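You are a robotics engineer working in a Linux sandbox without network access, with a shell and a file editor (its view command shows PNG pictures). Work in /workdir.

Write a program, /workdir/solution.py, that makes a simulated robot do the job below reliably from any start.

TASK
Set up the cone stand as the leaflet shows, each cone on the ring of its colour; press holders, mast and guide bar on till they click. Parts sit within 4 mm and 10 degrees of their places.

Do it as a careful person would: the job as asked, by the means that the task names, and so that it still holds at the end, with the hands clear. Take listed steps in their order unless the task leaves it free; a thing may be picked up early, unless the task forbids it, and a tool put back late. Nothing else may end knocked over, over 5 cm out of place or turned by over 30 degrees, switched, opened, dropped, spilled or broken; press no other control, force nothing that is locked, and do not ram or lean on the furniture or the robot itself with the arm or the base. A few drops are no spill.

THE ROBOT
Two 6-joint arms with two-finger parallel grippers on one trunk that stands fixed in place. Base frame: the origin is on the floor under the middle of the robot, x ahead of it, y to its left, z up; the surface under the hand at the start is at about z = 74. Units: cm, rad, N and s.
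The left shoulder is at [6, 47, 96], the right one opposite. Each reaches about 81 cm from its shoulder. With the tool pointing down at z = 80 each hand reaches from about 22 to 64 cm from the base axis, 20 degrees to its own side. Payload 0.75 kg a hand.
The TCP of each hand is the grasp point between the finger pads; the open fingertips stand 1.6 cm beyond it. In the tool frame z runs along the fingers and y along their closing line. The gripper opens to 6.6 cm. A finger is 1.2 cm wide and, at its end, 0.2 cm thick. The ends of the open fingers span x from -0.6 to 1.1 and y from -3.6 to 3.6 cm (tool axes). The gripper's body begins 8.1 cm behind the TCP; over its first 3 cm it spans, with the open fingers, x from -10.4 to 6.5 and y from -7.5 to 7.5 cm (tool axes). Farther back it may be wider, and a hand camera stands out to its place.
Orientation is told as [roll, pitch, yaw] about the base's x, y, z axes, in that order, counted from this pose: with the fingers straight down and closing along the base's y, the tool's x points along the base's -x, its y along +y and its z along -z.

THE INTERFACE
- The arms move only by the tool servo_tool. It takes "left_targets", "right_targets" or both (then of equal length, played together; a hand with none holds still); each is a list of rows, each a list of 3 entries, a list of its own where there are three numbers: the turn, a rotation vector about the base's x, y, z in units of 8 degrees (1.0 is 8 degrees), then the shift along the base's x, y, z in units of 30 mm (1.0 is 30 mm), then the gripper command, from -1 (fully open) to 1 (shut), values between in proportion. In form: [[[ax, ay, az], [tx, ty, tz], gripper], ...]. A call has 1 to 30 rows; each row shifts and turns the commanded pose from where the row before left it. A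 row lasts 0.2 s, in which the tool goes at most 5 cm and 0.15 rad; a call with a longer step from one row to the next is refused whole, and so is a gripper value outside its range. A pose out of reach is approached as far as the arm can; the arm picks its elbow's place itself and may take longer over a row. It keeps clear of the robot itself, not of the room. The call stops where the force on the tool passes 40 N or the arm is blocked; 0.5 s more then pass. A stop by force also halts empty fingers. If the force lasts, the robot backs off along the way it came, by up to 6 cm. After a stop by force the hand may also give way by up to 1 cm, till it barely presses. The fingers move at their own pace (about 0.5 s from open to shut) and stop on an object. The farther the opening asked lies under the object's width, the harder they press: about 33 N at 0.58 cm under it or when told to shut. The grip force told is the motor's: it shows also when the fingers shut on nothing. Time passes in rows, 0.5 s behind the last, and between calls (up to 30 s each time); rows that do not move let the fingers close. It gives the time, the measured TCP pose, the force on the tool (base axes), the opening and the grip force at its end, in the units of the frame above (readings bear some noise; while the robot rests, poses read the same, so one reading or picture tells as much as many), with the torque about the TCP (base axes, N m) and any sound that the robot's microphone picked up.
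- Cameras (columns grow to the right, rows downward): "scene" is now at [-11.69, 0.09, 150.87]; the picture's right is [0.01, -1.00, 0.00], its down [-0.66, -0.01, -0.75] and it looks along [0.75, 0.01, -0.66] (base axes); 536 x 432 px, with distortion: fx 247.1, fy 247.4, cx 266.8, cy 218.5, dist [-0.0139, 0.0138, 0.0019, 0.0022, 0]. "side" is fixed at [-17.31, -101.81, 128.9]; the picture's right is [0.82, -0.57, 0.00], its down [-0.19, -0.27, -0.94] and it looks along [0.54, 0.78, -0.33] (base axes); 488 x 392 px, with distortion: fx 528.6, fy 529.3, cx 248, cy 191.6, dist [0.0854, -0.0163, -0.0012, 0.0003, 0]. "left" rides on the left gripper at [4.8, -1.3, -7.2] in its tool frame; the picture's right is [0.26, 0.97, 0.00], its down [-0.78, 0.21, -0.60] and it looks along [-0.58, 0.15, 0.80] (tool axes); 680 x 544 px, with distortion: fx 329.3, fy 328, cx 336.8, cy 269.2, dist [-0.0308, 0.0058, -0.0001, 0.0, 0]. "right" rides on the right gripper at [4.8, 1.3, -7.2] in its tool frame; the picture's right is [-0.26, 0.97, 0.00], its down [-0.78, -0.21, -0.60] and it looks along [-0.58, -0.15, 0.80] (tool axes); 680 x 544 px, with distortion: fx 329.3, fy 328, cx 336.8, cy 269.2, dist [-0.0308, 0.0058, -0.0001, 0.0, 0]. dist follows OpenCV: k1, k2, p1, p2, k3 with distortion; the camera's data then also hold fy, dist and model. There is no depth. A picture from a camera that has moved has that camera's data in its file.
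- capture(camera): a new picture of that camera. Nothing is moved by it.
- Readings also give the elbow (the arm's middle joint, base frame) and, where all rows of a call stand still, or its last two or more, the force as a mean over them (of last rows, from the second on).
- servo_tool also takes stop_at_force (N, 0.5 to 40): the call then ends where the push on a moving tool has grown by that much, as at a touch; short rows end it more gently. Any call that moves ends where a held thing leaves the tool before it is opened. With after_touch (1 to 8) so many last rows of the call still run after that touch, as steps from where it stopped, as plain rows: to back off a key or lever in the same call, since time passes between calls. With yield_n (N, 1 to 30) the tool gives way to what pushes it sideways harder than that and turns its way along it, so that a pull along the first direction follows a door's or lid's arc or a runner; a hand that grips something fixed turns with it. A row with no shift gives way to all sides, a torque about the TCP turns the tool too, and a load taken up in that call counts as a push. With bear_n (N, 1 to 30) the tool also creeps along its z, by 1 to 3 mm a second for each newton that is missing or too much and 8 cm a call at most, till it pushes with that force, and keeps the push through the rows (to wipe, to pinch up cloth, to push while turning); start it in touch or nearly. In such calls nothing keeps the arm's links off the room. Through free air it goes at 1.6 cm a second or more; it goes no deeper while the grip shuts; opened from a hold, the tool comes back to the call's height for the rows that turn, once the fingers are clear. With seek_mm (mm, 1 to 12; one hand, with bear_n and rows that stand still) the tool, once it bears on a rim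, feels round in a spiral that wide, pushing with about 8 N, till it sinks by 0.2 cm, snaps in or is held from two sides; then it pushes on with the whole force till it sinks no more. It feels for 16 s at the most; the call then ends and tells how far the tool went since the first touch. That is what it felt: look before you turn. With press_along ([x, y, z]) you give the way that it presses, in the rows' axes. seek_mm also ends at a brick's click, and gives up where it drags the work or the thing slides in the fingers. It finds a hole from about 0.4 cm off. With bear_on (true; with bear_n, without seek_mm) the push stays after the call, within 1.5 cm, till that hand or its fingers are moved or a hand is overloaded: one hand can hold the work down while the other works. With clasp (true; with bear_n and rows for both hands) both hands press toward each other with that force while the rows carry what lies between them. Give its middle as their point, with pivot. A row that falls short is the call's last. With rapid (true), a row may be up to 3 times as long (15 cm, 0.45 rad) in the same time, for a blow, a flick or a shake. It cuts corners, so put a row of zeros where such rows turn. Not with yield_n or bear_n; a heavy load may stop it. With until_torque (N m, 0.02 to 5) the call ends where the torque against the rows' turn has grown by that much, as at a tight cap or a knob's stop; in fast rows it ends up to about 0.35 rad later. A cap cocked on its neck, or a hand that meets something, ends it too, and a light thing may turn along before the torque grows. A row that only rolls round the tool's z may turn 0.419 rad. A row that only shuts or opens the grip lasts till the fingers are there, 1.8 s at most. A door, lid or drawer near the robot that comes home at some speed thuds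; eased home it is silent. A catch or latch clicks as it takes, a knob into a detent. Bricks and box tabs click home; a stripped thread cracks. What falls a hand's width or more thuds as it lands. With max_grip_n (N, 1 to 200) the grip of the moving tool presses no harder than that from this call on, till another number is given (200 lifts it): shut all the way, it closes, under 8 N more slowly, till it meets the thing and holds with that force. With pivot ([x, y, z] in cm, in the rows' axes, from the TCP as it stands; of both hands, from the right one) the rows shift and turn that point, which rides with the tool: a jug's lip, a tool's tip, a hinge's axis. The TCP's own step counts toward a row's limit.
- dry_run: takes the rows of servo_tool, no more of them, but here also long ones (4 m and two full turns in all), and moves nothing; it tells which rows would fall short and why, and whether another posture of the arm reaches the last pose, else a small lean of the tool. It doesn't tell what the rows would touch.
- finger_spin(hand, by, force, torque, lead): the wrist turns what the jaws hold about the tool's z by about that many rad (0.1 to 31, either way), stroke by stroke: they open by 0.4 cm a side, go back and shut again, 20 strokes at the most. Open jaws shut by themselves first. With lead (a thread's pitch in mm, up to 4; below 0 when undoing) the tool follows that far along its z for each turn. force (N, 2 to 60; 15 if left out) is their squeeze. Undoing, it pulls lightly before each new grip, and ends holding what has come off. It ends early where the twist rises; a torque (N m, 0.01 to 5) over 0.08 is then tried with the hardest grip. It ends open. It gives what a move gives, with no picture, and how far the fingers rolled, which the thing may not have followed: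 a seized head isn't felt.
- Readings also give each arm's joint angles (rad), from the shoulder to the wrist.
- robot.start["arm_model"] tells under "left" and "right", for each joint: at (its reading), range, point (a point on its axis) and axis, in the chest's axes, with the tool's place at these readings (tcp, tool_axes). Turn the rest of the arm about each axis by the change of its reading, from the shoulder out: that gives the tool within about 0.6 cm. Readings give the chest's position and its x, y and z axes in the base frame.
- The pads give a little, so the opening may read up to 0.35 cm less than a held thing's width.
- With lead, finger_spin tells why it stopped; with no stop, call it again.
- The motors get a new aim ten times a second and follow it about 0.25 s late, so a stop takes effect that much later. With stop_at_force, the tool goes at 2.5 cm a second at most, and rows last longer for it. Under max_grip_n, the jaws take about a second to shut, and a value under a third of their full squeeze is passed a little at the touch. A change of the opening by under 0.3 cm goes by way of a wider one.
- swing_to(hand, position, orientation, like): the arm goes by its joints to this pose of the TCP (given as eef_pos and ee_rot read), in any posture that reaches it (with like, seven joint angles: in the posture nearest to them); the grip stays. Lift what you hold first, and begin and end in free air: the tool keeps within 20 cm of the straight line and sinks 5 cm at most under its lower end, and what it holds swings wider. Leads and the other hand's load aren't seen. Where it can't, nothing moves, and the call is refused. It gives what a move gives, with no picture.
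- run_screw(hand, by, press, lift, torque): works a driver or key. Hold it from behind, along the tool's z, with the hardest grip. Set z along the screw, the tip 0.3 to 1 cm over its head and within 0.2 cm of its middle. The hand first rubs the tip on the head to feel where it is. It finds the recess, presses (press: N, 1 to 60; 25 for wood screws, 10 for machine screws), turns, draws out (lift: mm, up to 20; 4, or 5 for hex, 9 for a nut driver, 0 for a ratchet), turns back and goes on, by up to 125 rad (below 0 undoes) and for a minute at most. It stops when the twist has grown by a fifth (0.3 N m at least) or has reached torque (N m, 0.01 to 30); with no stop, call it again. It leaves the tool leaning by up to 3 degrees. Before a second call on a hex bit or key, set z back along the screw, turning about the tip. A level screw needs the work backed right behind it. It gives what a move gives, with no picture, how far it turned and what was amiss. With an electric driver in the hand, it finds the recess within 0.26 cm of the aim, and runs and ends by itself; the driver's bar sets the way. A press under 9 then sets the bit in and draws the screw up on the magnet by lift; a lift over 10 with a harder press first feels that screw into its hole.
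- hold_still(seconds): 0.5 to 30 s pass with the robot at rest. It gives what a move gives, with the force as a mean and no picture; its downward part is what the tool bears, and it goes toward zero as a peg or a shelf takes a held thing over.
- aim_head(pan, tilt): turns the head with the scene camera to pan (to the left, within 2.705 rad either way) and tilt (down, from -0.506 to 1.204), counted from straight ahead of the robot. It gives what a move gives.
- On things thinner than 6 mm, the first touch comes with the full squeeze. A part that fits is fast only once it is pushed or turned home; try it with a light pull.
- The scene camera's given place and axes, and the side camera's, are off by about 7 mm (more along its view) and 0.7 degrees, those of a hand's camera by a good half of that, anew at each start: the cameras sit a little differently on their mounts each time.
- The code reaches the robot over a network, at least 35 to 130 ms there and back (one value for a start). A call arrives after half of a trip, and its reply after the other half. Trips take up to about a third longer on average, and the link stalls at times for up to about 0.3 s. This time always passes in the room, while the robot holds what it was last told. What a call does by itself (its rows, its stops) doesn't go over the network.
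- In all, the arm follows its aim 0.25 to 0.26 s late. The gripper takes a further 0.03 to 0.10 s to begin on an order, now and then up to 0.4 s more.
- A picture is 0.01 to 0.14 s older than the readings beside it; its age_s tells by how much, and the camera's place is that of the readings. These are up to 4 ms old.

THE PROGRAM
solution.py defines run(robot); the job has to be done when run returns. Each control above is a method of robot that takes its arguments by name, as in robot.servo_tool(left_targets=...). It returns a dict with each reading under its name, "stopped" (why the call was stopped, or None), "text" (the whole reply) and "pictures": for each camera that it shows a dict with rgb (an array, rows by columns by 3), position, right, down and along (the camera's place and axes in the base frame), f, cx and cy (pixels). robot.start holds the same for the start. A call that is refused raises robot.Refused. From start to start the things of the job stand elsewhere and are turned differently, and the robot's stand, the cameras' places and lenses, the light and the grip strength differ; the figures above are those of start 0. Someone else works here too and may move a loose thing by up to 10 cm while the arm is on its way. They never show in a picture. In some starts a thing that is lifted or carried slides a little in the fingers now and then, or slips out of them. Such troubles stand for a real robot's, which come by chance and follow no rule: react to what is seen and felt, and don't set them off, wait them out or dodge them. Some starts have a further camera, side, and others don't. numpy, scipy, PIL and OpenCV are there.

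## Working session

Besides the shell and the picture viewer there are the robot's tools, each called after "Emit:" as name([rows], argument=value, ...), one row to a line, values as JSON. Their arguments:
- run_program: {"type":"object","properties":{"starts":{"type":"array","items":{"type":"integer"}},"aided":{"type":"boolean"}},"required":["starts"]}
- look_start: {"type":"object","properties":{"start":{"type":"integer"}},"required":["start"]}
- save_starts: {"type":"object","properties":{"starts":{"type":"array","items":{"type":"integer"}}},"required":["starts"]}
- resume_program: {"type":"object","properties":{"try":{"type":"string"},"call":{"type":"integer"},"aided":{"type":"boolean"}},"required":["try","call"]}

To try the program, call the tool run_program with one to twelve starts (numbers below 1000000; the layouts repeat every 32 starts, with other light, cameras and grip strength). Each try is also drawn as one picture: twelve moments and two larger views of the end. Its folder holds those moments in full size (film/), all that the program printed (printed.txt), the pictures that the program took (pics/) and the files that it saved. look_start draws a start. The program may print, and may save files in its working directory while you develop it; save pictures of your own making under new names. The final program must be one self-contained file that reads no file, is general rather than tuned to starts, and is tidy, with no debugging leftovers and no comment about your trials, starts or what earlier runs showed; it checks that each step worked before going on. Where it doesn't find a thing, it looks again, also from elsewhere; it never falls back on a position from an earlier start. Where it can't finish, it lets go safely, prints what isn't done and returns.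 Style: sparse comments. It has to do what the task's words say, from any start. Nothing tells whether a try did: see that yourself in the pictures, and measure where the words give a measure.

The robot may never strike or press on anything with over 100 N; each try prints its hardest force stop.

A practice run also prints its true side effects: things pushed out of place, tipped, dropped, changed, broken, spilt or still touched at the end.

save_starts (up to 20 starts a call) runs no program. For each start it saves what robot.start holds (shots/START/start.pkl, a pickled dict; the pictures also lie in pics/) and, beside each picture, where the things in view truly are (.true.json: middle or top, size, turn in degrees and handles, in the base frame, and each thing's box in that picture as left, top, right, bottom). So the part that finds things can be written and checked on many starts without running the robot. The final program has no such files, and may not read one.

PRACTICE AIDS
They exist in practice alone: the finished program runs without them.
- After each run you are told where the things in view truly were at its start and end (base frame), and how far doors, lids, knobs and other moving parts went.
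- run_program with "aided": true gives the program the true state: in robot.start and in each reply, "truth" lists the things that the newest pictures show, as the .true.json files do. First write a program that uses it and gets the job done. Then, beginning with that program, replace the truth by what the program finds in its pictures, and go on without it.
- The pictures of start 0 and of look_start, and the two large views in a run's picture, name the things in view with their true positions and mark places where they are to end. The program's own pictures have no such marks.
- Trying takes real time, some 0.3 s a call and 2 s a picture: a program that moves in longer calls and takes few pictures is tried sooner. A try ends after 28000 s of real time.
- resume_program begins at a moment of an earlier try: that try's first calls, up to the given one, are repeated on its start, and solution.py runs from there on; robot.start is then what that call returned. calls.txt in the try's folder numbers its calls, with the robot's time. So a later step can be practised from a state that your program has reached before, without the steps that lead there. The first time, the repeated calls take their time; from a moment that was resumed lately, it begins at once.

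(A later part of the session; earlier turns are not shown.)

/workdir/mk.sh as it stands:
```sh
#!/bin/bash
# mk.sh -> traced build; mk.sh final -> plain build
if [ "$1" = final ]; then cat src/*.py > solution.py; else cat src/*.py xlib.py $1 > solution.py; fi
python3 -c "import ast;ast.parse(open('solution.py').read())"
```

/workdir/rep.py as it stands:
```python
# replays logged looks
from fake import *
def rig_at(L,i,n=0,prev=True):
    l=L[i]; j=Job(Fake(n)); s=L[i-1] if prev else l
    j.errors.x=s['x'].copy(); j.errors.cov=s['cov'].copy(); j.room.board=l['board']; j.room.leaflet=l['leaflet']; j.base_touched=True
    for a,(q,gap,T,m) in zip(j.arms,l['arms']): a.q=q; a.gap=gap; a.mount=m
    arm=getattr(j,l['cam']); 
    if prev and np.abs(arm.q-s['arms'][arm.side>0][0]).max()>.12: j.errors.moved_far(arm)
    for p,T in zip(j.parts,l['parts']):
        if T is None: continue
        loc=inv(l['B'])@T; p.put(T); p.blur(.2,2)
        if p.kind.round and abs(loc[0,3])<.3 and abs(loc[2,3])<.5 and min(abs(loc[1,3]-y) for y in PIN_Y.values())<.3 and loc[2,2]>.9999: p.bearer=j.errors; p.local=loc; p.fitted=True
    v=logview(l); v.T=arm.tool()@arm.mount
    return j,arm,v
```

```bash
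cd /workdir && cat fall.sh faults.sh; timeout 570 ./fall.sh 7 2>&1 | tail -36 | cut -c1-130
```

```text
#!/bin/bash
export OMP_NUM_THREADS=1 OPENBLAS_NUM_THREADS=1
timeout 560 python3 fake.py $(seq -s, 0 2 31) $1 > v/f0.txt 2>&1 & timeout 560 python3 fake.py $(seq -s, 1 2 31) $1 > v/f1.txt 2>&1; wait; cat v/f0.txt v/f1.txt | grep '^[0-9]' | sort -n | sed 's/hol://g' | cut -c1-230 | head -34
#!/bin/bash
export OMP_NUM_THREADS=1 OPENBLAS_NUM_THREADS=1
timeout 560 python3 fault.py $1 $3 $4 > v/f0.txt 2>&1 & timeout 560 python3 fault.py $2 $3 $4 > v/f1.txt 2>&1; wait; cat v/f0.txt v/f1.txt | sed 's/hol://g' | cut -c1-${5:-700} | head -40
0 [58.   0.5] OK   L5.4 R5.2 L5.2 R5.1 red:R5.3 gre:L5.4 yel:R2.7 HAND blu:L3.2 HAND mas:L1.8 HAND [14,55,e0.9] gui:L1.1 HAND [-3x
1 [43.  -9.5] OK   L5.4 R5.4 L5.4 R5.4 gre:L5.4 red:R4.5 yel:R5.3 blu:L3.0 HAND mas:R2.5 [14,55,e1.0] gui:R4.5 [-0,10,e1.0] | (-0.
2 [53.  -4.5] OK   L5.4 R5.4 R5.4 L5.2 yel:R4.6 gre:L5.2 red:R1.3 HAND blu:L2.8 HAND mas:R2.6 [14,55,e0.6] gui:R3.1 [-3,40,e0.6] |
3 [48.   5.5] OK   R5.4 L5.4 L5.4 R5.4 yel:R4.5 red:R3.5 gre:L5.3 blu:L5.1 mas:L2.9 [14,70,e1.0] gui:L3.6 [-3,30,e1.0] | (0.25, 't
4 [53.  -4.5] OK   R5.4 L5.4 R5.4 L5.3 yel:R5.1 red:R5.4 gre:L3.3 blu:L3.0 HAND mas:R2.6 [14,55,e0.6] gui:L0.4 !no_free_way_for_th
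5 [48.   0.5] OK   R5.4 L5.4 L5.4 R5.4 yel:R5.0 blu:L4.4 gre:L5.3 red:R5.3 mas:R2.7 [16,70,e0.9] gui:L4.1 [3,40,e1.0] | (0.37, 'ta
6 [58.   0.5] OK   R5.4 L5.4 L5.1 R5.1 red:R5.3 gre:L5.4 blu:L3.2 HAND yel:R2.8 HAND mas:L1.8 HAND [14,55,e0.9] gui:R0.9 HAND [-3x
7 [53.   5.5] OK   L5.4 L5.4 R5.4 R5.2 blu:L5.0 gre:L5.4 red:R5.2 yel:R3.0 HAND mas:L2.4 HAND [17,55,e1.0] !no_free_way_for_the_ri
8 [53.   5.5] OK   R5.4 L5.4 L5.4 R5.2 blu:L5.2 gre:L5.3 red:R0.7 yel:R2.9 HAND mas:L2.4 HAND [16,55,e1.0] gui:L3.6 [3,40,e0.8] | 
9 [53.  -9.5] OK   L5.3 R5.4 R5.4 R5.3 gre:L5.1 red:R5.4 yel:R5.1 blu:L3.0 HAND mas:R2.9 [14,55,e0.9] gui:R3.7 [-3,40,e1.0] | (0.2
10 [48.  -9.5] OK   R5.4 L5.4 R5.4 R5.3 gre:L5.4 red:R5.3 yel:R5.3 blu:L2.9 HAND mas:R2.8 [14,55,e1.0] gui:R4.3 [0,40,e1.0] | (-0.
11 [58.  -4.5] OK   R5.4 L5.3 R4.7 L4.8 yel:R4.4 red:R5.4 gre:R5.0 blu:L2.9 HAND mas:R1.9 HAND [16,55,e0.8] gui:L0.7 HAND [3x,90,e
12 [53.  -4.5] OK   R5.4 L5.4 R5.4 L5.3 yel:R4.8 red:R5.3 gre:L5.2 blu:L3.1 HAND mas:R2.6 [14,55,e0.6] gui:R3.0 [3,40,e0.6] | (0.2
13 [53.   5.5] OK   R5.4 L5.4 L5.4 R5.2 blu:L5.2 gre:L5.4 red:R5.2 yel:R2.0 HAND mas:L2.3 HAND [17,55,e1.0] gui:L3.4 [-3,40,e0.8] 
14 [58.   5.5] OK   L5.4 L5.4 R5.0 R4.4 blu:L4.9 gre:L5.4 red:L5.1 yel:R3.0 HAND mas:L1.9 HAND [16,65,e0.7] gui:L0.9 HAND [3x,90,e
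15 [53.   0.5] OK   L5.4 R5.4 L5.4 R5.3 blu:L4.9 yel:R4.7 red:R5.3 gre:L5.3 mas:L2.0 HAND [16,65,e1.0] gui:R-9.7 DOWN gui:R1.3 HAN
16 [53.   0.5] OK   R5.4 L5.4 R5.4 L5.4 blu:L4.9 yel:R4.7 red:R5.3 gre:L5.3 mas:L2.0 HAND [17,65,e1.0] gui:L1.2 HAND [-3x,90,e1.0]
17 [53.   0.5] OK   R5.4 R5.4 L5.4 L5.4 blu:L4.9 yel:R4.7 red:R5.3 gre:L5.3 mas:R2.0 HAND [17,45,e1.0] gui:L-9.0 DOWN gui:L1.3 HAN
18 [53.   5.5] OK   L5.4 L5.4 R5.4 R4.9 blu:L5.2 gre:L5.3 red:R5.2 yel:R2.7 HAND mas:L2.2 HAND [16,55,e1.0] gui:L3.6 [3,40,e0.8] |
19 [53.   5.5] OK   L5.4 L5.4 R5.3 R4.1 blu:L5.2 gre:L5.3 red:R5.2 yel:R2.9 HAND mas:L2.4 HAND [16,65,e0.9] gui:L3.6 [3,40,e0.8] |
20 [48.   0.5] OK   L5.4 R5.4 L5.4 R5.4 yel:R5.0 blu:L5.1 red:L5.4 gre:L5.3 mas:R2.7 [16,70,e0.9] gui:L1.4 HAND [3,40,e1.0] | (0.1
21 [58.   0.5] OK   R5.4 L5.4 R5.1 L5.1 red:R5.3 gre:L5.4 blu:L2.9 HAND yel:R2.8 HAND mas:L1.7 HAND [14,65,e0.9] gui:L1.1 HAND [-3
22 [53.  -4.5] OK   R5.4 R5.4 L5.3 L5.3 yel:R5.1 red:R5.3 gre:L5.2 blu:L2.9 HAND mas:R2.6 [14,55,e0.6] gui:R3.4 [-3,40,e0.6] | (0.
23 [53.   5.5] OK   L5.4 R5.5 L5.3 L5.3 blu:L5.2 gre:L5.4 red:L5.2 yel:R2.7 HAND mas:L2.4 HAND [16,55,e1.0] gui:L3.6 [3,40,e0.8] |
24 [53.   5.5] OK   L5.4 R5.4 L5.4 R4.8 red:R5.3 gre:L5.3 yel:R3.3 HAND blu:L2.5 HAND mas:L2.3 HAND [17,55,e1.0] gui:L3.6 [3,40,e0
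25 [53.   0.5] OK   L5.4 R5.4 L5.4 R5.4 blu:L4.9 yel:R4.7 red:R5.3 gre:L5.3 mas:R2.0 HAND [16,65,e1.0] gui:L1.2 HAND [-3x,90,e1.0]
26 [53.  -4.5] OK   L5.4 R5.4 L5.2 R5.3 yel:R5.1 red:R5.3 gre:L5.2 blu:L2.9 HAND mas:R2.6 [14,55,e0.6] gui:R0.3 [-3,40,e0.6] | (-0
27 [53.   5.5] OK   L5.4 L5.4 R5.4 R5.2 blu:L5.2 gre:L5.3 red:R4.7 yel:R3.3 HAND mas:L2.3 HAND [16,55,e1.0] gui:L3.6 [3,40,e0.8] |
28 [53.  10.5] OK   R5.3 L5.4 L5.4 L5.4 blu:L5.3 gre:L5.3 yel:R3.0 HAND red:R0.4 HAND mas:L3.0 [14,70,e1.0] gui:L-9.4 DOWN gui:L4.
29 [53.   5.5] OK   L5.4 R5.4 L5.4 R5.2 gre:L5.3 yel:R3.3 HAND blu:L3.1 HAND red:R-0.6 HAND mas:L2.4 HAND [17,55,e1.0] gui:R1.1 HA
30 [53.   5.5] OK   L5.4 R5.4 L5.4 R5.2 blu:L5.2 gre:L5.3 red:R5.2 yel:R3.1 HAND mas:L2.3 HAND [17,55,e1.0] gui:L3.6 [3,40,e0.8] |
31 [48.   5.5] OK   L5.4 R5.4 L5.4 R5.4 yel:R4.0 red:R5.4 blu:L5.2 gre:L2.3 HAND mas:L2.9 [14,70,e1.0] gui:L4.2 [-0,40,e1.0] | (-0
```

```bash
cd /workdir && grep -h "!" v/f0.txt v/f1.txt | sed 's/hol://g' | cut -c1-330; timeout 570 ./faults.sh 0,4,8,12,16 3,7,11,15,28 5 1 420 2>&1 | tail -14
```

```text
4 [53.  -4.5] OK   R5.4 L5.4 R5.4 L5.3 yel:R5.1 red:R5.4 gre:L3.3 blu:L3.0 HAND mas:R2.6 [14,55,e0.6] gui:L0.4 !no_free_way_for_the_left_arm HAND [3,40,e0.7] | (0.38, 'take left the guide bar') sim 479 cpu 31
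7 [53.   5.5] OK   L5.4 L5.4 R5.4 R5.2 blu:L5.0 gre:L5.4 red:R5.2 yel:R3.0 HAND mas:L2.4 HAND [17,55,e1.0] !no_free_way_for_the_right_arm [17,55,e1.0] gui:L3.6 [3,40,e0.8] | (0.38, 'take left the mast') sim 472 cpu 25
0 OK   real SEARCH L5 SEARCH L6 R5 <someone> SEARCH L5 SEARCH L5 R5 red:R5 gre:L5 yel:R3 HAND blu:L3 HAND mas:L2 <slide> HAND gui:R0 HAND | sim 535 cpu 12
4 OK   real SEARCH R5 <slide> L5 !a_holder_didn't_click R5 L5 yel:R5 red:R5 SEARCH red:R6 <stop> !right_arm_was_stopped:_blocked red:R6 <miss> !hand_missed_red_cone SEARCH gre:L2 HAND blu:L3 !blue_cone_wasn't_seen_in_other_hand HAND mas:R3 gui:L0 HAND | sim 581 cpu 17
8 OK   real SEARCH R5 SEARCH R6 !a_holder_didn't_click L5 L5 R5 blu:L5 gre:L5 <slide> <slide> yel:R3 <miss> !hand_missed_yellow_cone SEARCH yel:R3 <drop> !yellow_cone_slipped_out_of_hand SEARCH yel:R4 HAND red:R-0 HAND mas:L2 <someone> SEARCH mas:L2 gui:L4 | sim 549 cpu 15
12 OK   real SEARCH R5 <slide> !a_holder_didn't_click L5 R5 !a_holder_didn't_click L5 <stop> !left_arm_was_stopped:_blocked yel:R5 red:R5 gre:L5 blu:L3 HAND mas:R3 <drop> !mast_slipped_out_of_hand SEARCH mas:R-0 <slide> HAND gui:R3 <stop> !right_arm_was_stopped:_blocked <stop> !right_arm_was_stopped:_blocked | sim 549 cpu 14
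16 OK   real SEARCH R5 !a_holder_didn't_click <slide> L5 R5 L5 !a_holder_didn't_click blu:L5 yel:R5 <slide> red:R5 gre:L5 <someone> SEARCH mas:L1 <stop> !left_arm_was_stopped:_blocked mas:L1 <stop> !right_arm_was_stopped:_blocked HAND gui:L1 HAND | sim 562 cpu 12
3 OK   real SEARCH R5 L5 <slide> L5 !a_holder_didn't_click R5 <miss> !hand_missed_a_holder SEARCH R6 !a_holder_didn't_click yel:R5 red:R4 <stop> !right_arm_was_stopped:_blocked red:R3 gre:L5 <drop> !green_cone_slipped_out_of_hand INSPECT- SEARCH gre:L5 <stop> !left_arm_was_stopped:_blocked !no_free_way_for_left_arm blu:L5 mas:L3 gui:L4 | sim 581 cpu 34
7 FAIL NOTREAL SEARCH L5 <someone> L5 R5 <slide> <someone> !a_holder_didn't_click SEARCH R5 blu:L5 <miss> !hand_missed_blue_cone SEARCH blu:L5 gre:L5 red:R3 HAND yel:R3 HAND <drop> !yellow_cone_slipped_out_of_hand INSPECT- SEARCH yel:L5 <drop> !yellow_cone_slipped_out_of_hand SEARCH yel:L6 mas:L2 SEARCH mas:L2 HAND gui:L4 SEARCH gui:L4 !guide_bar_didn't_click <drop> !guide_bar_slipped_out_of_hand INSPECT- SEARCH gui:
11 OK   real SEARCH R5 <slide> !a_holder_didn't_click DOWN R6 <drop> !a_holder_slipped_out_of_hand INSPECT- SEARCH L5 <slide> <slide> L5 <drop> !a_holder_slipped_out_of_hand INSPECT- SEARCH R5 R4 !a_holder_didn't_click <slide> DOWN R6 <miss> !hand_missed_a_holder INSPECT- SEARCH R7 <slide> !right_arm_can't_reach DOWN R7 R4 !a_holder_didn't_click yel:R4 red:R5 gre:R5 blu:L3 HAND <stop> !right_arm_was_stopped:_blocked 
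15 OK   real SEARCH L5 !a_holder_didn't_click !a_holder_didn't_click <slide> R5 <someone> SEARCH L5 R5 <slide> blu:L5 yel:R5 <slide> gre:L5 <slide> red:R5 mas:L2 HAND gui:R-10 DOWN gui:R2 SEARCH gui:R1 HAND | sim 567 cpu 14
28 OK   real SEARCH R5 L5 L5 <someone> SEARCH L5 <slide> <stop> !left_arm_was_stopped:_blocked R2 <miss> !hand_missed_a_holder SEARCH R2 <miss> !hand_missed_a_holder SEARCH R2 blu:L5 gre:L5 <slide> yel:R3 HAND red:R0 <drop> !red_cone_slipped_out_of_hand SEARCH red:R3 mas:L3 <stop> !left_arm_was_stopped:_blocked !mast_didn't_click gui:L-9 DOWN gui:L4 !guide_bar_wasn't_seen_over_its_seat !guide_bar_didn't_click <stop> 
```

```bash
cd /workdir && grep -h "^7 " v/f1.txt | sed 's/hol://g' | cut -c330-1500; cat src/e_space.py | sed -n 1,118p
```

```text
H gui:L4 !guide_bar_didn't_click <drop> !guide_bar_slipped_out_of_hand INSPECT- SEARCH gui:NONE !no_grip_on_guide_bar SEARCH gui:NONE !no_grip_on_guide_bar SEARCH gui:NONE !no_grip_on_guide_bar SEARCH gui:NONE !no_grip_on_guide_bar SEARCH gui:NONE !no_grip_on_guide_bar SEARCH gui:NONE !no_grip_on_guide_bar | sim 661 cpu 26


# ---------------------------------------------------------------- free space

FAR = 3.0
TABLE = [Solid(both(300), both(300), (0, TABLE_Z))]
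TRUNK = [Solid((-80, 18.5), both(70), (60, 83.5))] + [frustum(11, 8, 83, 97, y, 6) for y in both(47)]
WALL = [Solid(both(200), (69, 200), both(200))]
UNKNOWN = ([Solid(both(300), both(300), (0, BOARD_Z + 11))], pose())


def distances(bodies, P, reach):
    """Distance from each point to the nearest body (solids, pose), where that is under reach."""
    flat, reach = P.reshape(-1, 3), np.broadcast_to(reach, P.shape[:-1]).ravel()
    out = reach.astype(float)
    low, high = flat.min(0) - reach.max(), flat.max(0) + reach.max()
    for solids, T in bodies:
        middles, halves = apply(T, [s.middle for s in solids]), np.array([s.half for s in solids]) @ np.abs(T[:3, :3]).T
        least, most = (middles - halves).min(0) - 0.5, (middles + halves).max(0) + 0.5
        if (least > high).any() or (most < low).any():
            continue
        near = np.flatnonzero(flat[:, 2] - reach < most[2])
        near = near[(np.maximum(least - flat[near], flat[near] - most).max(1) < reach[near])]
        if len(near):
            local = apply(inv(T), flat[near])
            out[near] = np.minimum(out[near], np.min([s.distance(local) for s in solids], 0))
    return out.reshape(P.shape[:-1])


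def apart(A, radii, B, others):
    """Least gap between each set of balls in A (sets, balls, 3) and the balls B."""
    flat = A.reshape(-1, 3)
    squares = (flat ** 2).sum(1)[:, None] - 2 * flat @ B.T + (B ** 2).sum(1)
    return ((np.sqrt(np.maximum(squares, 0)) - others).min(1).reshape(A.shape[:-1]) - radii).min(-1)


def stretch(a, b, step):
    return np.linspace(a, b, int(np.abs(b - a).max() / step) + 2)


class Room:
    """What stands where, and ways through it."""

    def __init__(self, errors, parts):
        self.errors, self.parts = errors, parts
        self.board = self.leaflet = None
        self.unsure = True
        self.random = np.random.default_rng(0)

    def obstacles(self, without=()):
        """What stands on the table and the board."""
        if self.board is None:
            return [([Solid((55, 150), both(60), (0, 101))], pose())]
        fixed = [(RESTS, self.board), (LEAFLET_SOLIDS, self.leaflet), (BASE_SOLIDS, self.errors.frame())]
        return fixed + [(p.kind.solids, p.T) for p in self.parts if p.known and p not in without]

    def bodies(self, without=(), wary=False):
        """Everything solid; if wary, also the space in which a missing part may be."""
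        furniture = [] if self.board is None else [([BOARD_SOLID], self.board), (WALL, self.board)]
        return [(TABLE, pose()), (TRUNK, pose())] + furniture + self.obstacles(without) + [UNKNOWN] * bool(wary and self.unsure)

    def ground(self, P):
        """Height of the table, the board or the base under points."""
        over = lambda T, solid: (np.abs(apply(inv(T), P)[..., :2]) < solid.half[:2]).all(-1)
        return np.select([over(self.errors.frame(), BASE_SOLIDS[0]), over(self.board, BOARD_SOLID)], [BASE_Z, BOARD_Z], TABLE_Z)

    def clearance(self, arm, q, gap, bodies, grip=None, shell=None, other=None):
        """Room (cm, FAR at most) round the arm at each row of q; other is the other arm's balls."""
        P, radii = arm.balls(q, gap, grip, shell)
        room = (distances(bodies, P, radii + FAR) - radii).min(1)
        return room if other is None else np.minimum(room, apart(P, radii, *other))

    def standing(self, arm, q=None):
        P, radii = arm.balls((arm.q if q is None else q)[None], arm.gap)
        return P[0], radii

    def route(self, arm, goal, margin):
        """Joint waypoints to goal that keep the margin, except where the two ends have less."""
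        load, other, ends = arm.load, self.standing(arm.other), np.array([arm.q, goal])
        grip, shell = (inv(load.local), load.kind.shell) if load else (None, None)
        bodies = self.bodies([load], self.clearance(arm, ends, arm.span, [UNKNOWN], grip, shell).min() > 0)
        room = lambda q: self.clearance(arm, q, arm.span, bodies, grip, shell, other)
        marks = lambda q: arm.balls(q, arm.gap, grip, shell)[0][:, ::6]
        end_room, end_marks = room(ends), marks(ends)

        def free(q):
            away = np.linalg.norm(marks(q)[:, None] - end_marks, axis=-1).min(-1)
            return room(q) >= np.minimum((end_room - 0.3 + 0.2 * away).min(1), margin)

        exits = arm.solve(np.concatenate([shifted(backed(arm.tool(ends), d * back), d * np.array(way)) for d in (4, 9, 15)
                                          for back, way in ((1, (0, 0, 0)), (0, EZ), (0.7, 0.7 * EZ), (0, (-0.8, 0, 0.6)))]))
        nodes, blocked, open_ways = ends, [], set()
        for width in (0, 0.15, 0.3, 0.5, 0.8):
            if width:
                share = self.random.uniform(-0.1, 1.1, (160, 1)).clip(0, 1)
                q = ends[0] + share * (ends[1] - ends[0]) + width * self.random.normal(size=(160, 6)) * [0.6, 1, 1, 1, 1, 1]
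                q = np.r_[exits, q] if len(nodes) == 2 else q
                q = q[(arm.ease(q) > 0) & (q[:, 2] > LOWEST[2] + 0.1 * margin)]
                nodes = np.r_[nodes, q[free(q)][:55]] if len(q) else nodes
            spots = np.c_[marks(nodes).reshape(len(nodes), -1) / 3, 6 * nodes]
            cost = np.linalg.norm(spots[:, None] - spots, axis=-1) + 3
            for _ in range(60):
                for a, b in blocked:
                    cost[a, b] = cost[b, a] = np.inf
                before = dijkstra(cost, indices=1, return_predecessors=True)[1]
                if before[0] < 0:
                    break
                chain = [0]
                while chain[-1] != 1:
                    chain.append(before[chain[-1]])
                for a, b in zip(chain, chain[1:]):
                    if (a, b) not in open_ways and not free(stretch(nodes[a], nodes[b], 0.025)).all():
                        blocked.append((a, b))
                        break
                    open_ways.add((a, b))
                else:
                    return nodes[chain]
        return None
```

```bash
cd /workdir && cat fault.py | cut -c1-240; sed -n '/^def shove_targets/,$p' src/f_plan.py
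```

```text
# stand-in with its own truth and random faults: finds exceptions and loops in the recovery code
from fake import *
import dev
GAP={HOLDER_KIND:3.4,CONE_KIND:4.3,MAST_KIND:.9,BAR_KIND:1.2}
class Real:
    def __init__(s,kind,T,look): s.kind=kind; s.T=T; s.hands={}; s.locked=False; s.look=look; s.seated=False
class FaultRobot(Fake):
    def hold_still(s,**k): return dict(s.state,heard=None,stopped=None)
    def servo_tool(s,**k):
        job=s.job; rng=job.rng; name='left' if 'left_targets' in k else 'right'; arm=getattr(job,name); st=s.state; rows=k[name+'_targets']
        assert 1<=len(rows)<=30
        T=T0=s.cmd[name]; stop=None
        if len(rows)>6 and rng.random()<job.p*.01: rows=rows[:rng.integers(1,len(rows))]; stop='blocked'; job.notes.append('<stop>')
        for r,t,g in rows:
            assert np.linalg.norm(r)*8*DEG<=.15 and np.linalg.norm(t)*3<=5 and -1<=g<=1,(r,t,g)
            T=nudge(T,np.r_[np.array(t)*3,np.array(r)*8*DEG])
        s.cmd[name]=T; s.rows+=len(rows)+3; q=inverse(arm.side,T); W=shifted(T,arm.shoulder); gap=3.3*(1-g); far=np.linalg.norm(between(T0,T)[:3])
        mine=[r for r in job.real if name in r.hands]
        if gap<.1 and not mine and st[name+'_finger_gap']>.1:
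            mine=[r for r in job.real if min(x.distance(apply(inv(r.T),apply(W,PINCH))) for x in r.kind.solids)<.8][:1]
            if mine and rng.random()<job.p*.05: mine=[]; job.notes.append('<miss>')
            for r in mine: r.hands[name]=inv(W)@r.T
        for r in mine:
            if gap>=.1:
                del r.hands[name]
                if not r.hands and not r.locked: job.land(r)
            else:
                if not r.locked: r.T=W@r.hands[name]; r.seated=False
                gap=GAP[r.kind]
                if far>2 and len(r.hands)==1 and not r.locked:
                    u=rng.random()
                    if u<job.p*.03: del r.hands[name]; gap=0; job.notes.append('<drop>'); job.land(r,True)
                    elif u<job.p*.08:
                        d=rng.normal(size=2)*.4; r.hands[name]=pose(PINCH+[d[0],0,d[1]],about(1,rng.normal()*10*DEG))@pose(-PINCH)@r.hands[name]; r.T=W@r.hands[name]; job.notes.append('<slide>')
        if far>10 and rng.random()<job.p*.02:
            r=job.real[rng.integers(10)]
            if not r.hands and not r.locked and not r.seated: job.notes.append('<someone>'); job.land(r,True,5)
        st.update({name+'_eef_pos':W[:3,3],name+'_ee_rot':Rotation.from_matrix(W[:3,:3]@np.diag([-1.,1,-1])).as_euler('xyz'),name+'_joint angles':np.insert(q,2,0),name+'_finger_gap':gap,'stopped':stop,'heard':None})
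        return dict(st)
class FaultJob(FakeJob):
    def __init__(s,n,seed,p):
        super().__init__(n,seed%2); s.robot.__class__=FaultRobot; s.p=p; s.rng=np.random.default_rng(1000*seed+n)
        s.real=[Real(p.kind,T,p.look) for p,T in zip(s.parts,s.truth[3])]
    def land(s,r,fall=False,far=3):
        B=s.truth[0]; l=inv(B)@r.T; k=r.kind; part=s.parts[s.real.index(r)]
        if r.T[2,2]>.97 and k.round and abs(l[0,3])<.6 and min(abs(l[1,3]-y) for y in PIN_Y.values())<.6 and l[2,3]<4:
            r.T=B@pose([0,min(PIN_Y.values(),key=lambda y:abs(y-l[1,3])),.28 if k is CONE_KIND else .1]); r.seated=True; return
        P=apply(r.T,np.concatenate([p.points for p in part.pieces]))
        if not fall and (P[:,2]-s.room.ground(P)).min()<1.2: return
        if not fall: s.notes.append('<FELL>')
        for i in range(400):
            R=k.rests[s.rng.integers(len(k.rests))][0]
            if .3<abs(R[2,2])<.99 and k.round and R[2,2]>0: continue
            m=apply(r.T,k.middle)+np.r_[s.rng.normal(size=2)*(far+i/30),0]; T=resting(s.room,part,R,m+50*EZ,-EZ); S=apply(T,k.shell[:,:3])
            bodies=[(x.kind.solids,x.T) for x in s.real if x is not r]+[(BASE_SOLIDS,B),(RESTS,s.room.board),(LEAFLET_SOLIDS,s.room.leaflet),(TRUNK,pose())]
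            if distances(bodies,S,3).min()>.8 and np.ptp(s.room.ground(S))==0 and apply(inv(s.room.board),S)[:,0].min()>-19: break
        r.T=T; r.seated=False
    def twin(s,p):
        c=[r for r in s.real if r.kind is p.kind and r.look==p.look]; r=min(c,key=lambda r:np.linalg.norm(apply(r.T,r.kind.middle)-p.middle))
        T=min((r.T@t for t in p.kind.turns),key=lambda T:np.abs(T-p.T).sum())
        return T if np.linalg.norm(apply(T,p.kind.middle)-p.middle)<(2.5 if p.loose else 6) and p.kind.differ(T[:3,:3],p.T[:3,:3])<.7 else None
    def measure(s,p,view,arm,*a):
        T=s.twin(p)
        if T is None or s.rng.random()<s.p*.05:
            if T is None and p.loose: s.lose(p)
            return False
        p.put(T,p.bearer); p.cov=None; p.blur(.1,1); return True
    def look(s,arm,*w):
        v=types.SimpleNamespace(base=s.rng.random()>s.p*.03,found={})
        for p in s.parts:
            if p.known and (p.bearer in s.arms or p in w or p.loose and np.linalg.norm(p.middle-arm.tool()[:3,3])<22): v.found[p]=s.measure(p,v,arm)
        return v
    def search(s,needed):
        s.notes.append('SEARCH')
        for a in s.arms: s.park(a)
        for r in s.real:
            c=[p for p in s.parts if p.kind is r.kind and p.look==r.look]
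            if not r.seated and not r.locked and not any(p.known and np.linalg.norm(p.middle-apply(r.T,r.kind.middle))<2.5 for p in c):
                for p in [p for p in c if not p.known][:1]: p.put(r.T); p.blur(.3,3)
        s.room.unsure=False
        for p in needed:
            if not p.known: raise Trouble(p.name+" wasn't found")
    def press(s,arm,part,eye):
        s.slide(arm,s.raised(part,0)); r=[r for r in s.real if arm.name in r.hands]
        if part.kind.clicks and r and s.rng.random()>s.p*.15 and np.linalg.norm(r[0].T[:3,3]-s.seat(part)[:3,3])<.6: arm.heard.append('snap'); r[0].locked=True; r[0].T=s.seat(part)
        return s.clicked()
    def choose_grip(s,part):
        r=Job.choose_grip(s,part); nm=part.name.split()[1][:3]; s.notes.append(f'{nm}:{r[1].name[0].upper()}{r[0]:.0f}' if r else nm+':NONE'); return r
    enter=Job.enter
    def inspect(s,p,arm=None):
        r=super().inspect(p,arm)
        if not r: s.notes.append('INSPECT-')
        return r
if __name__=='__main__':
    for n in [int(a) for a in sys.argv[1].split(',')]:
        t0=time.process_time(); j=FaultJob(n,int(sys.argv[2]),float(sys.argv[3])); dev.print=lambda *a,**k: j.notes.append('!'+str(a[-1]).replace('the ','').replace(' ','_')); j.work(); j.finish()
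        print(n,'OK  ' if all(p.fitted for p in j.parts) else 'FAIL','real' if all(r.locked or r.seated and r.kind is CONE_KIND for r in j.real) else 'NOTREAL',' '.join(j.notes),f'| sim {j.robot.rows*.2:.0f} cpu {time.process_time()-t0:.0f}
def shove_targets(room, arms, part):
    """For each way along and across a part, the best free shift to where it can be gripped: (score, way, length)."""
    axis, moved = part.T[:3, 1 if part.kind is BAR_KIND else 2], copy.copy(part)
    shell, ghost = apply(part.T, part.kind.shell[:, :3]), copy.copy(room)
    ghost.parts = [moved if p is part else p for p in room.parts]
    for way in about(2, np.arctan2(axis[1], axis[0]) + np.arange(4) * np.pi / 2)[:, :, 0]:
        options = []
        for length in (2, 3, 5, 8, 12, 16):
            gaps = distances(room.obstacles([part]), shell + np.arange(0, length + 0.1, 0.5)[:, None, None] * way, 1).min(1)
            if gaps.min() < min(gaps[0], 0.8) - 0.2:
                break
            moved.put(shifted(part.T, length * way))
            options.append((max(rate_picks(ghost, arm, moved).max() for arm in arms) - length / 3, length))
        if options and np.isfinite(max(options)[0]):
            yield max(options)[0], way, max(options)[1]


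def plan_shove(room, arms, part):
    """How shut fingertips push a part out of a tight place: (arm, the tool's first pose, shift), or None."""
    leans = Rotation.from_rotvec(np.concatenate([ring(lean * DEG, n=12) for lean in (10, 20, 30, 40)])).as_matrix()
    bodies, options = room.bodies([part]), []
    for worth, way, length in shove_targets(room, arms, part):
        R = np.concatenate([leans @ np.stack([np.cross(EZ, closing), closing, -EZ], 1) for closing in (way, -way)])
        line = part.middle - np.arange(0, 15, 0.05)[:, None] * way
        for standoff, _, height in block((-0.1, 0.15, 0.4, 0.9), [0], np.array([0.3, 0.65]) * part.kind.width):
            tip = line[distances([(part.kind.solids, part.T)], line, 1) < standoff][-1]
            tip[2] = room.ground(part.middle) + height
            tools, shift = pose(tip - R @ FINGERTIP, R), (length + standoff) * way
            for arm in arms:
                stops = arm.solve(np.array([shifted(tools, d) for d in [5 * EZ, *np.linspace(0, shift, 4)]]))
                ease, clear = arm.ease(stops).min(0), np.min([room.clearance(arm, q, 0, bodies) for q in stops], 0)
                scores = np.where((ease > 0) & (clear > -0.1), 0.3 * ease + 2 * np.minimum(clear, 0.3) - R[:, 2, 2], -np.inf)
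                options += [(scores[i] + worth + standoff - height, arm, tools[i], shift) for i, in best_first(scores, 1)]
    return max(options, key=lambda option: option[0])[1:] if options else None


def plan_view(room, arm, points, distance, along, insist=1.0, later=None):
    """Joints from which the hand camera sees the points, from about that far and along about that direction.

    later are joints that the other arm will go to meanwhile."""
    target, eye = points.mean(0), arm.mount[:3, 3]
    sight = arm.mount[:3, :3] @ unit(np.array([0, -0.3, 1]))
    heading, tilt, roll, scale = (a.ravel() for a in np.meshgrid(
        np.arange(0, 360, 15), np.arange(0, 91, 15), (0, 60, -60, 120, -120, 180), (0.85, 1, 1.25, 1.6)))
    R = about(2, heading * DEG) @ about(1, np.pi - tilt * DEG) @ about(2, roll * DEG)
    tools = pose(target - (R @ (eye + (distance * scale)[:, None] * sight)[..., None])[..., 0], R)
    q = arm.solve(tools)
    scores = np.minimum(arm.ease(q), 0.6) + 2 * insist * (R @ sight) @ unit(along) - 2 * np.abs(np.log(scale))
    scores = np.where(arm.ease(q) > 0.1, scores - 0.08 * np.abs(q - arm.q).sum(1), -np.inf)
    chosen = [i for i, in best_first(scores, 500)]
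    if not chosen:
        return None
    tools, q, scores = tools[chosen], q[chosen], scores[chosen]
    other = room.standing(arm.other)
    clear = np.minimum(room.clearance(arm, q, arm.span, room.bodies(wary=later is None), other=other),
                       room.clearance(arm, q, arm.span, [], other=room.standing(arm.other, later)))
    if clear.max() < 1.5:
        return None
    tools, q, scores = (a[clear >= min(clear.max(), 2.2)] for a in (tools, q, scores))
    local, eyes = apply(inv(tools), points), apply(tools, [eye])
    C = apply(inv(arm.mount), local)
    seen = (np.abs(C[..., :2]) < C[..., 2:] * [0.9, 0.7]).all(-1)
    for piece in finger_model(arm.span)[1]:
        seen &= ~piece.hides(eye, local.reshape(-1, 3), 0.2).reshape(seen.shape)
    rays = points[:, None] + unit(eyes - points)[:, :, None] * np.r_[1.8:8:1.0, 8.5:0.8 * distance:1.5][:, None]
    seen &= distances(room.bodies(), rays, 0.5).min(-1) > 0.05
    seen &= apart(rays.reshape(seen.size, -1, 3), 0, other[0], other[1] - 0.3).reshape(seen.shape) > 0
    return q[np.argmax(scores + 5 * seen.mean(1))]
```

```bash
cd /workdir && ./mk.sh final && wc solution.py && awk 'length>150' solution.py | wc -l && python3 -m pyflakes solution.py 2>&1 | head; grep -n "#" solution.py | cut -c1-170; sed -n 1,30p solution.py
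```

```text
  2314  14667 116016 solution.py
0
python3.13: No module named pyflakes
17:# ---------------------------------------------------------------- poses
91:# ---------------------------------------------------------------- pictures and edge fitting
292:            # Thread turns pale toward its outline.
363:        # A picture's outlines may all show too wide or too narrow, and highlights do the same to each mirroring piece.
402:# ---------------------------------------------------------------- shapes
455:# The base's frame lies on its top face, with y along the row and the colour tabs toward -x.
467:# The board with the rests of the mast and the bar; its frame lies in the middle of its top face.
474:# The leaflet's frame lies in the middle of its lower edge, with z up its face.
485:# Long parts come in lengths, so that those before the camera count while the rest lies behind it.
486:# The steel mast looks grey where it lies; upright, it mirrors the table.
495:# The bar's frame lies at the mouth of its socket, with y along it.
542:# ---------------------------------------------------------------- parts and the ways to grip them
678:# ---------------------------------------------------------------- arms
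721:    # Per arm: joint offsets, the shoulder's shift and lean, the tool's shift, and a rest that holds only nearby.
961:# ---------------------------------------------------------------- free space
1079:# ---------------------------------------------------------------- choosing grips and viewpoints
1284:# ---------------------------------------------------------------- finding things anywhere in a picture
1517:# ---------------------------------------------------------------- seeing and moving
1840:# ---------------------------------------------------------------- the job
"""Sets up the overlock cone stand: holders, cones, mast, guide bar. Units: cm, rad, N."""
import copy
import re

import cv2
import numpy as np
from scipy.linalg import block_diag
from scipy.optimize import linear_sum_assignment
from scipy.sparse.csgraph import dijkstra
from scipy.spatial import ConvexHull
from scipy.spatial.transform import Rotation

EX, EY, EZ = np.eye(3)
DEG = np.pi / 180


# ---------------------------------------------------------------- poses

def unit(v):
    return v / np.maximum(np.linalg.norm(v, axis=-1, keepdims=True), 1e-9)


def turn(v):
    return cv2.Rodrigues(np.asarray(v, float))[0]


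def turn_of(R):
    return Rotation.from_matrix(R).as_rotvec()
```

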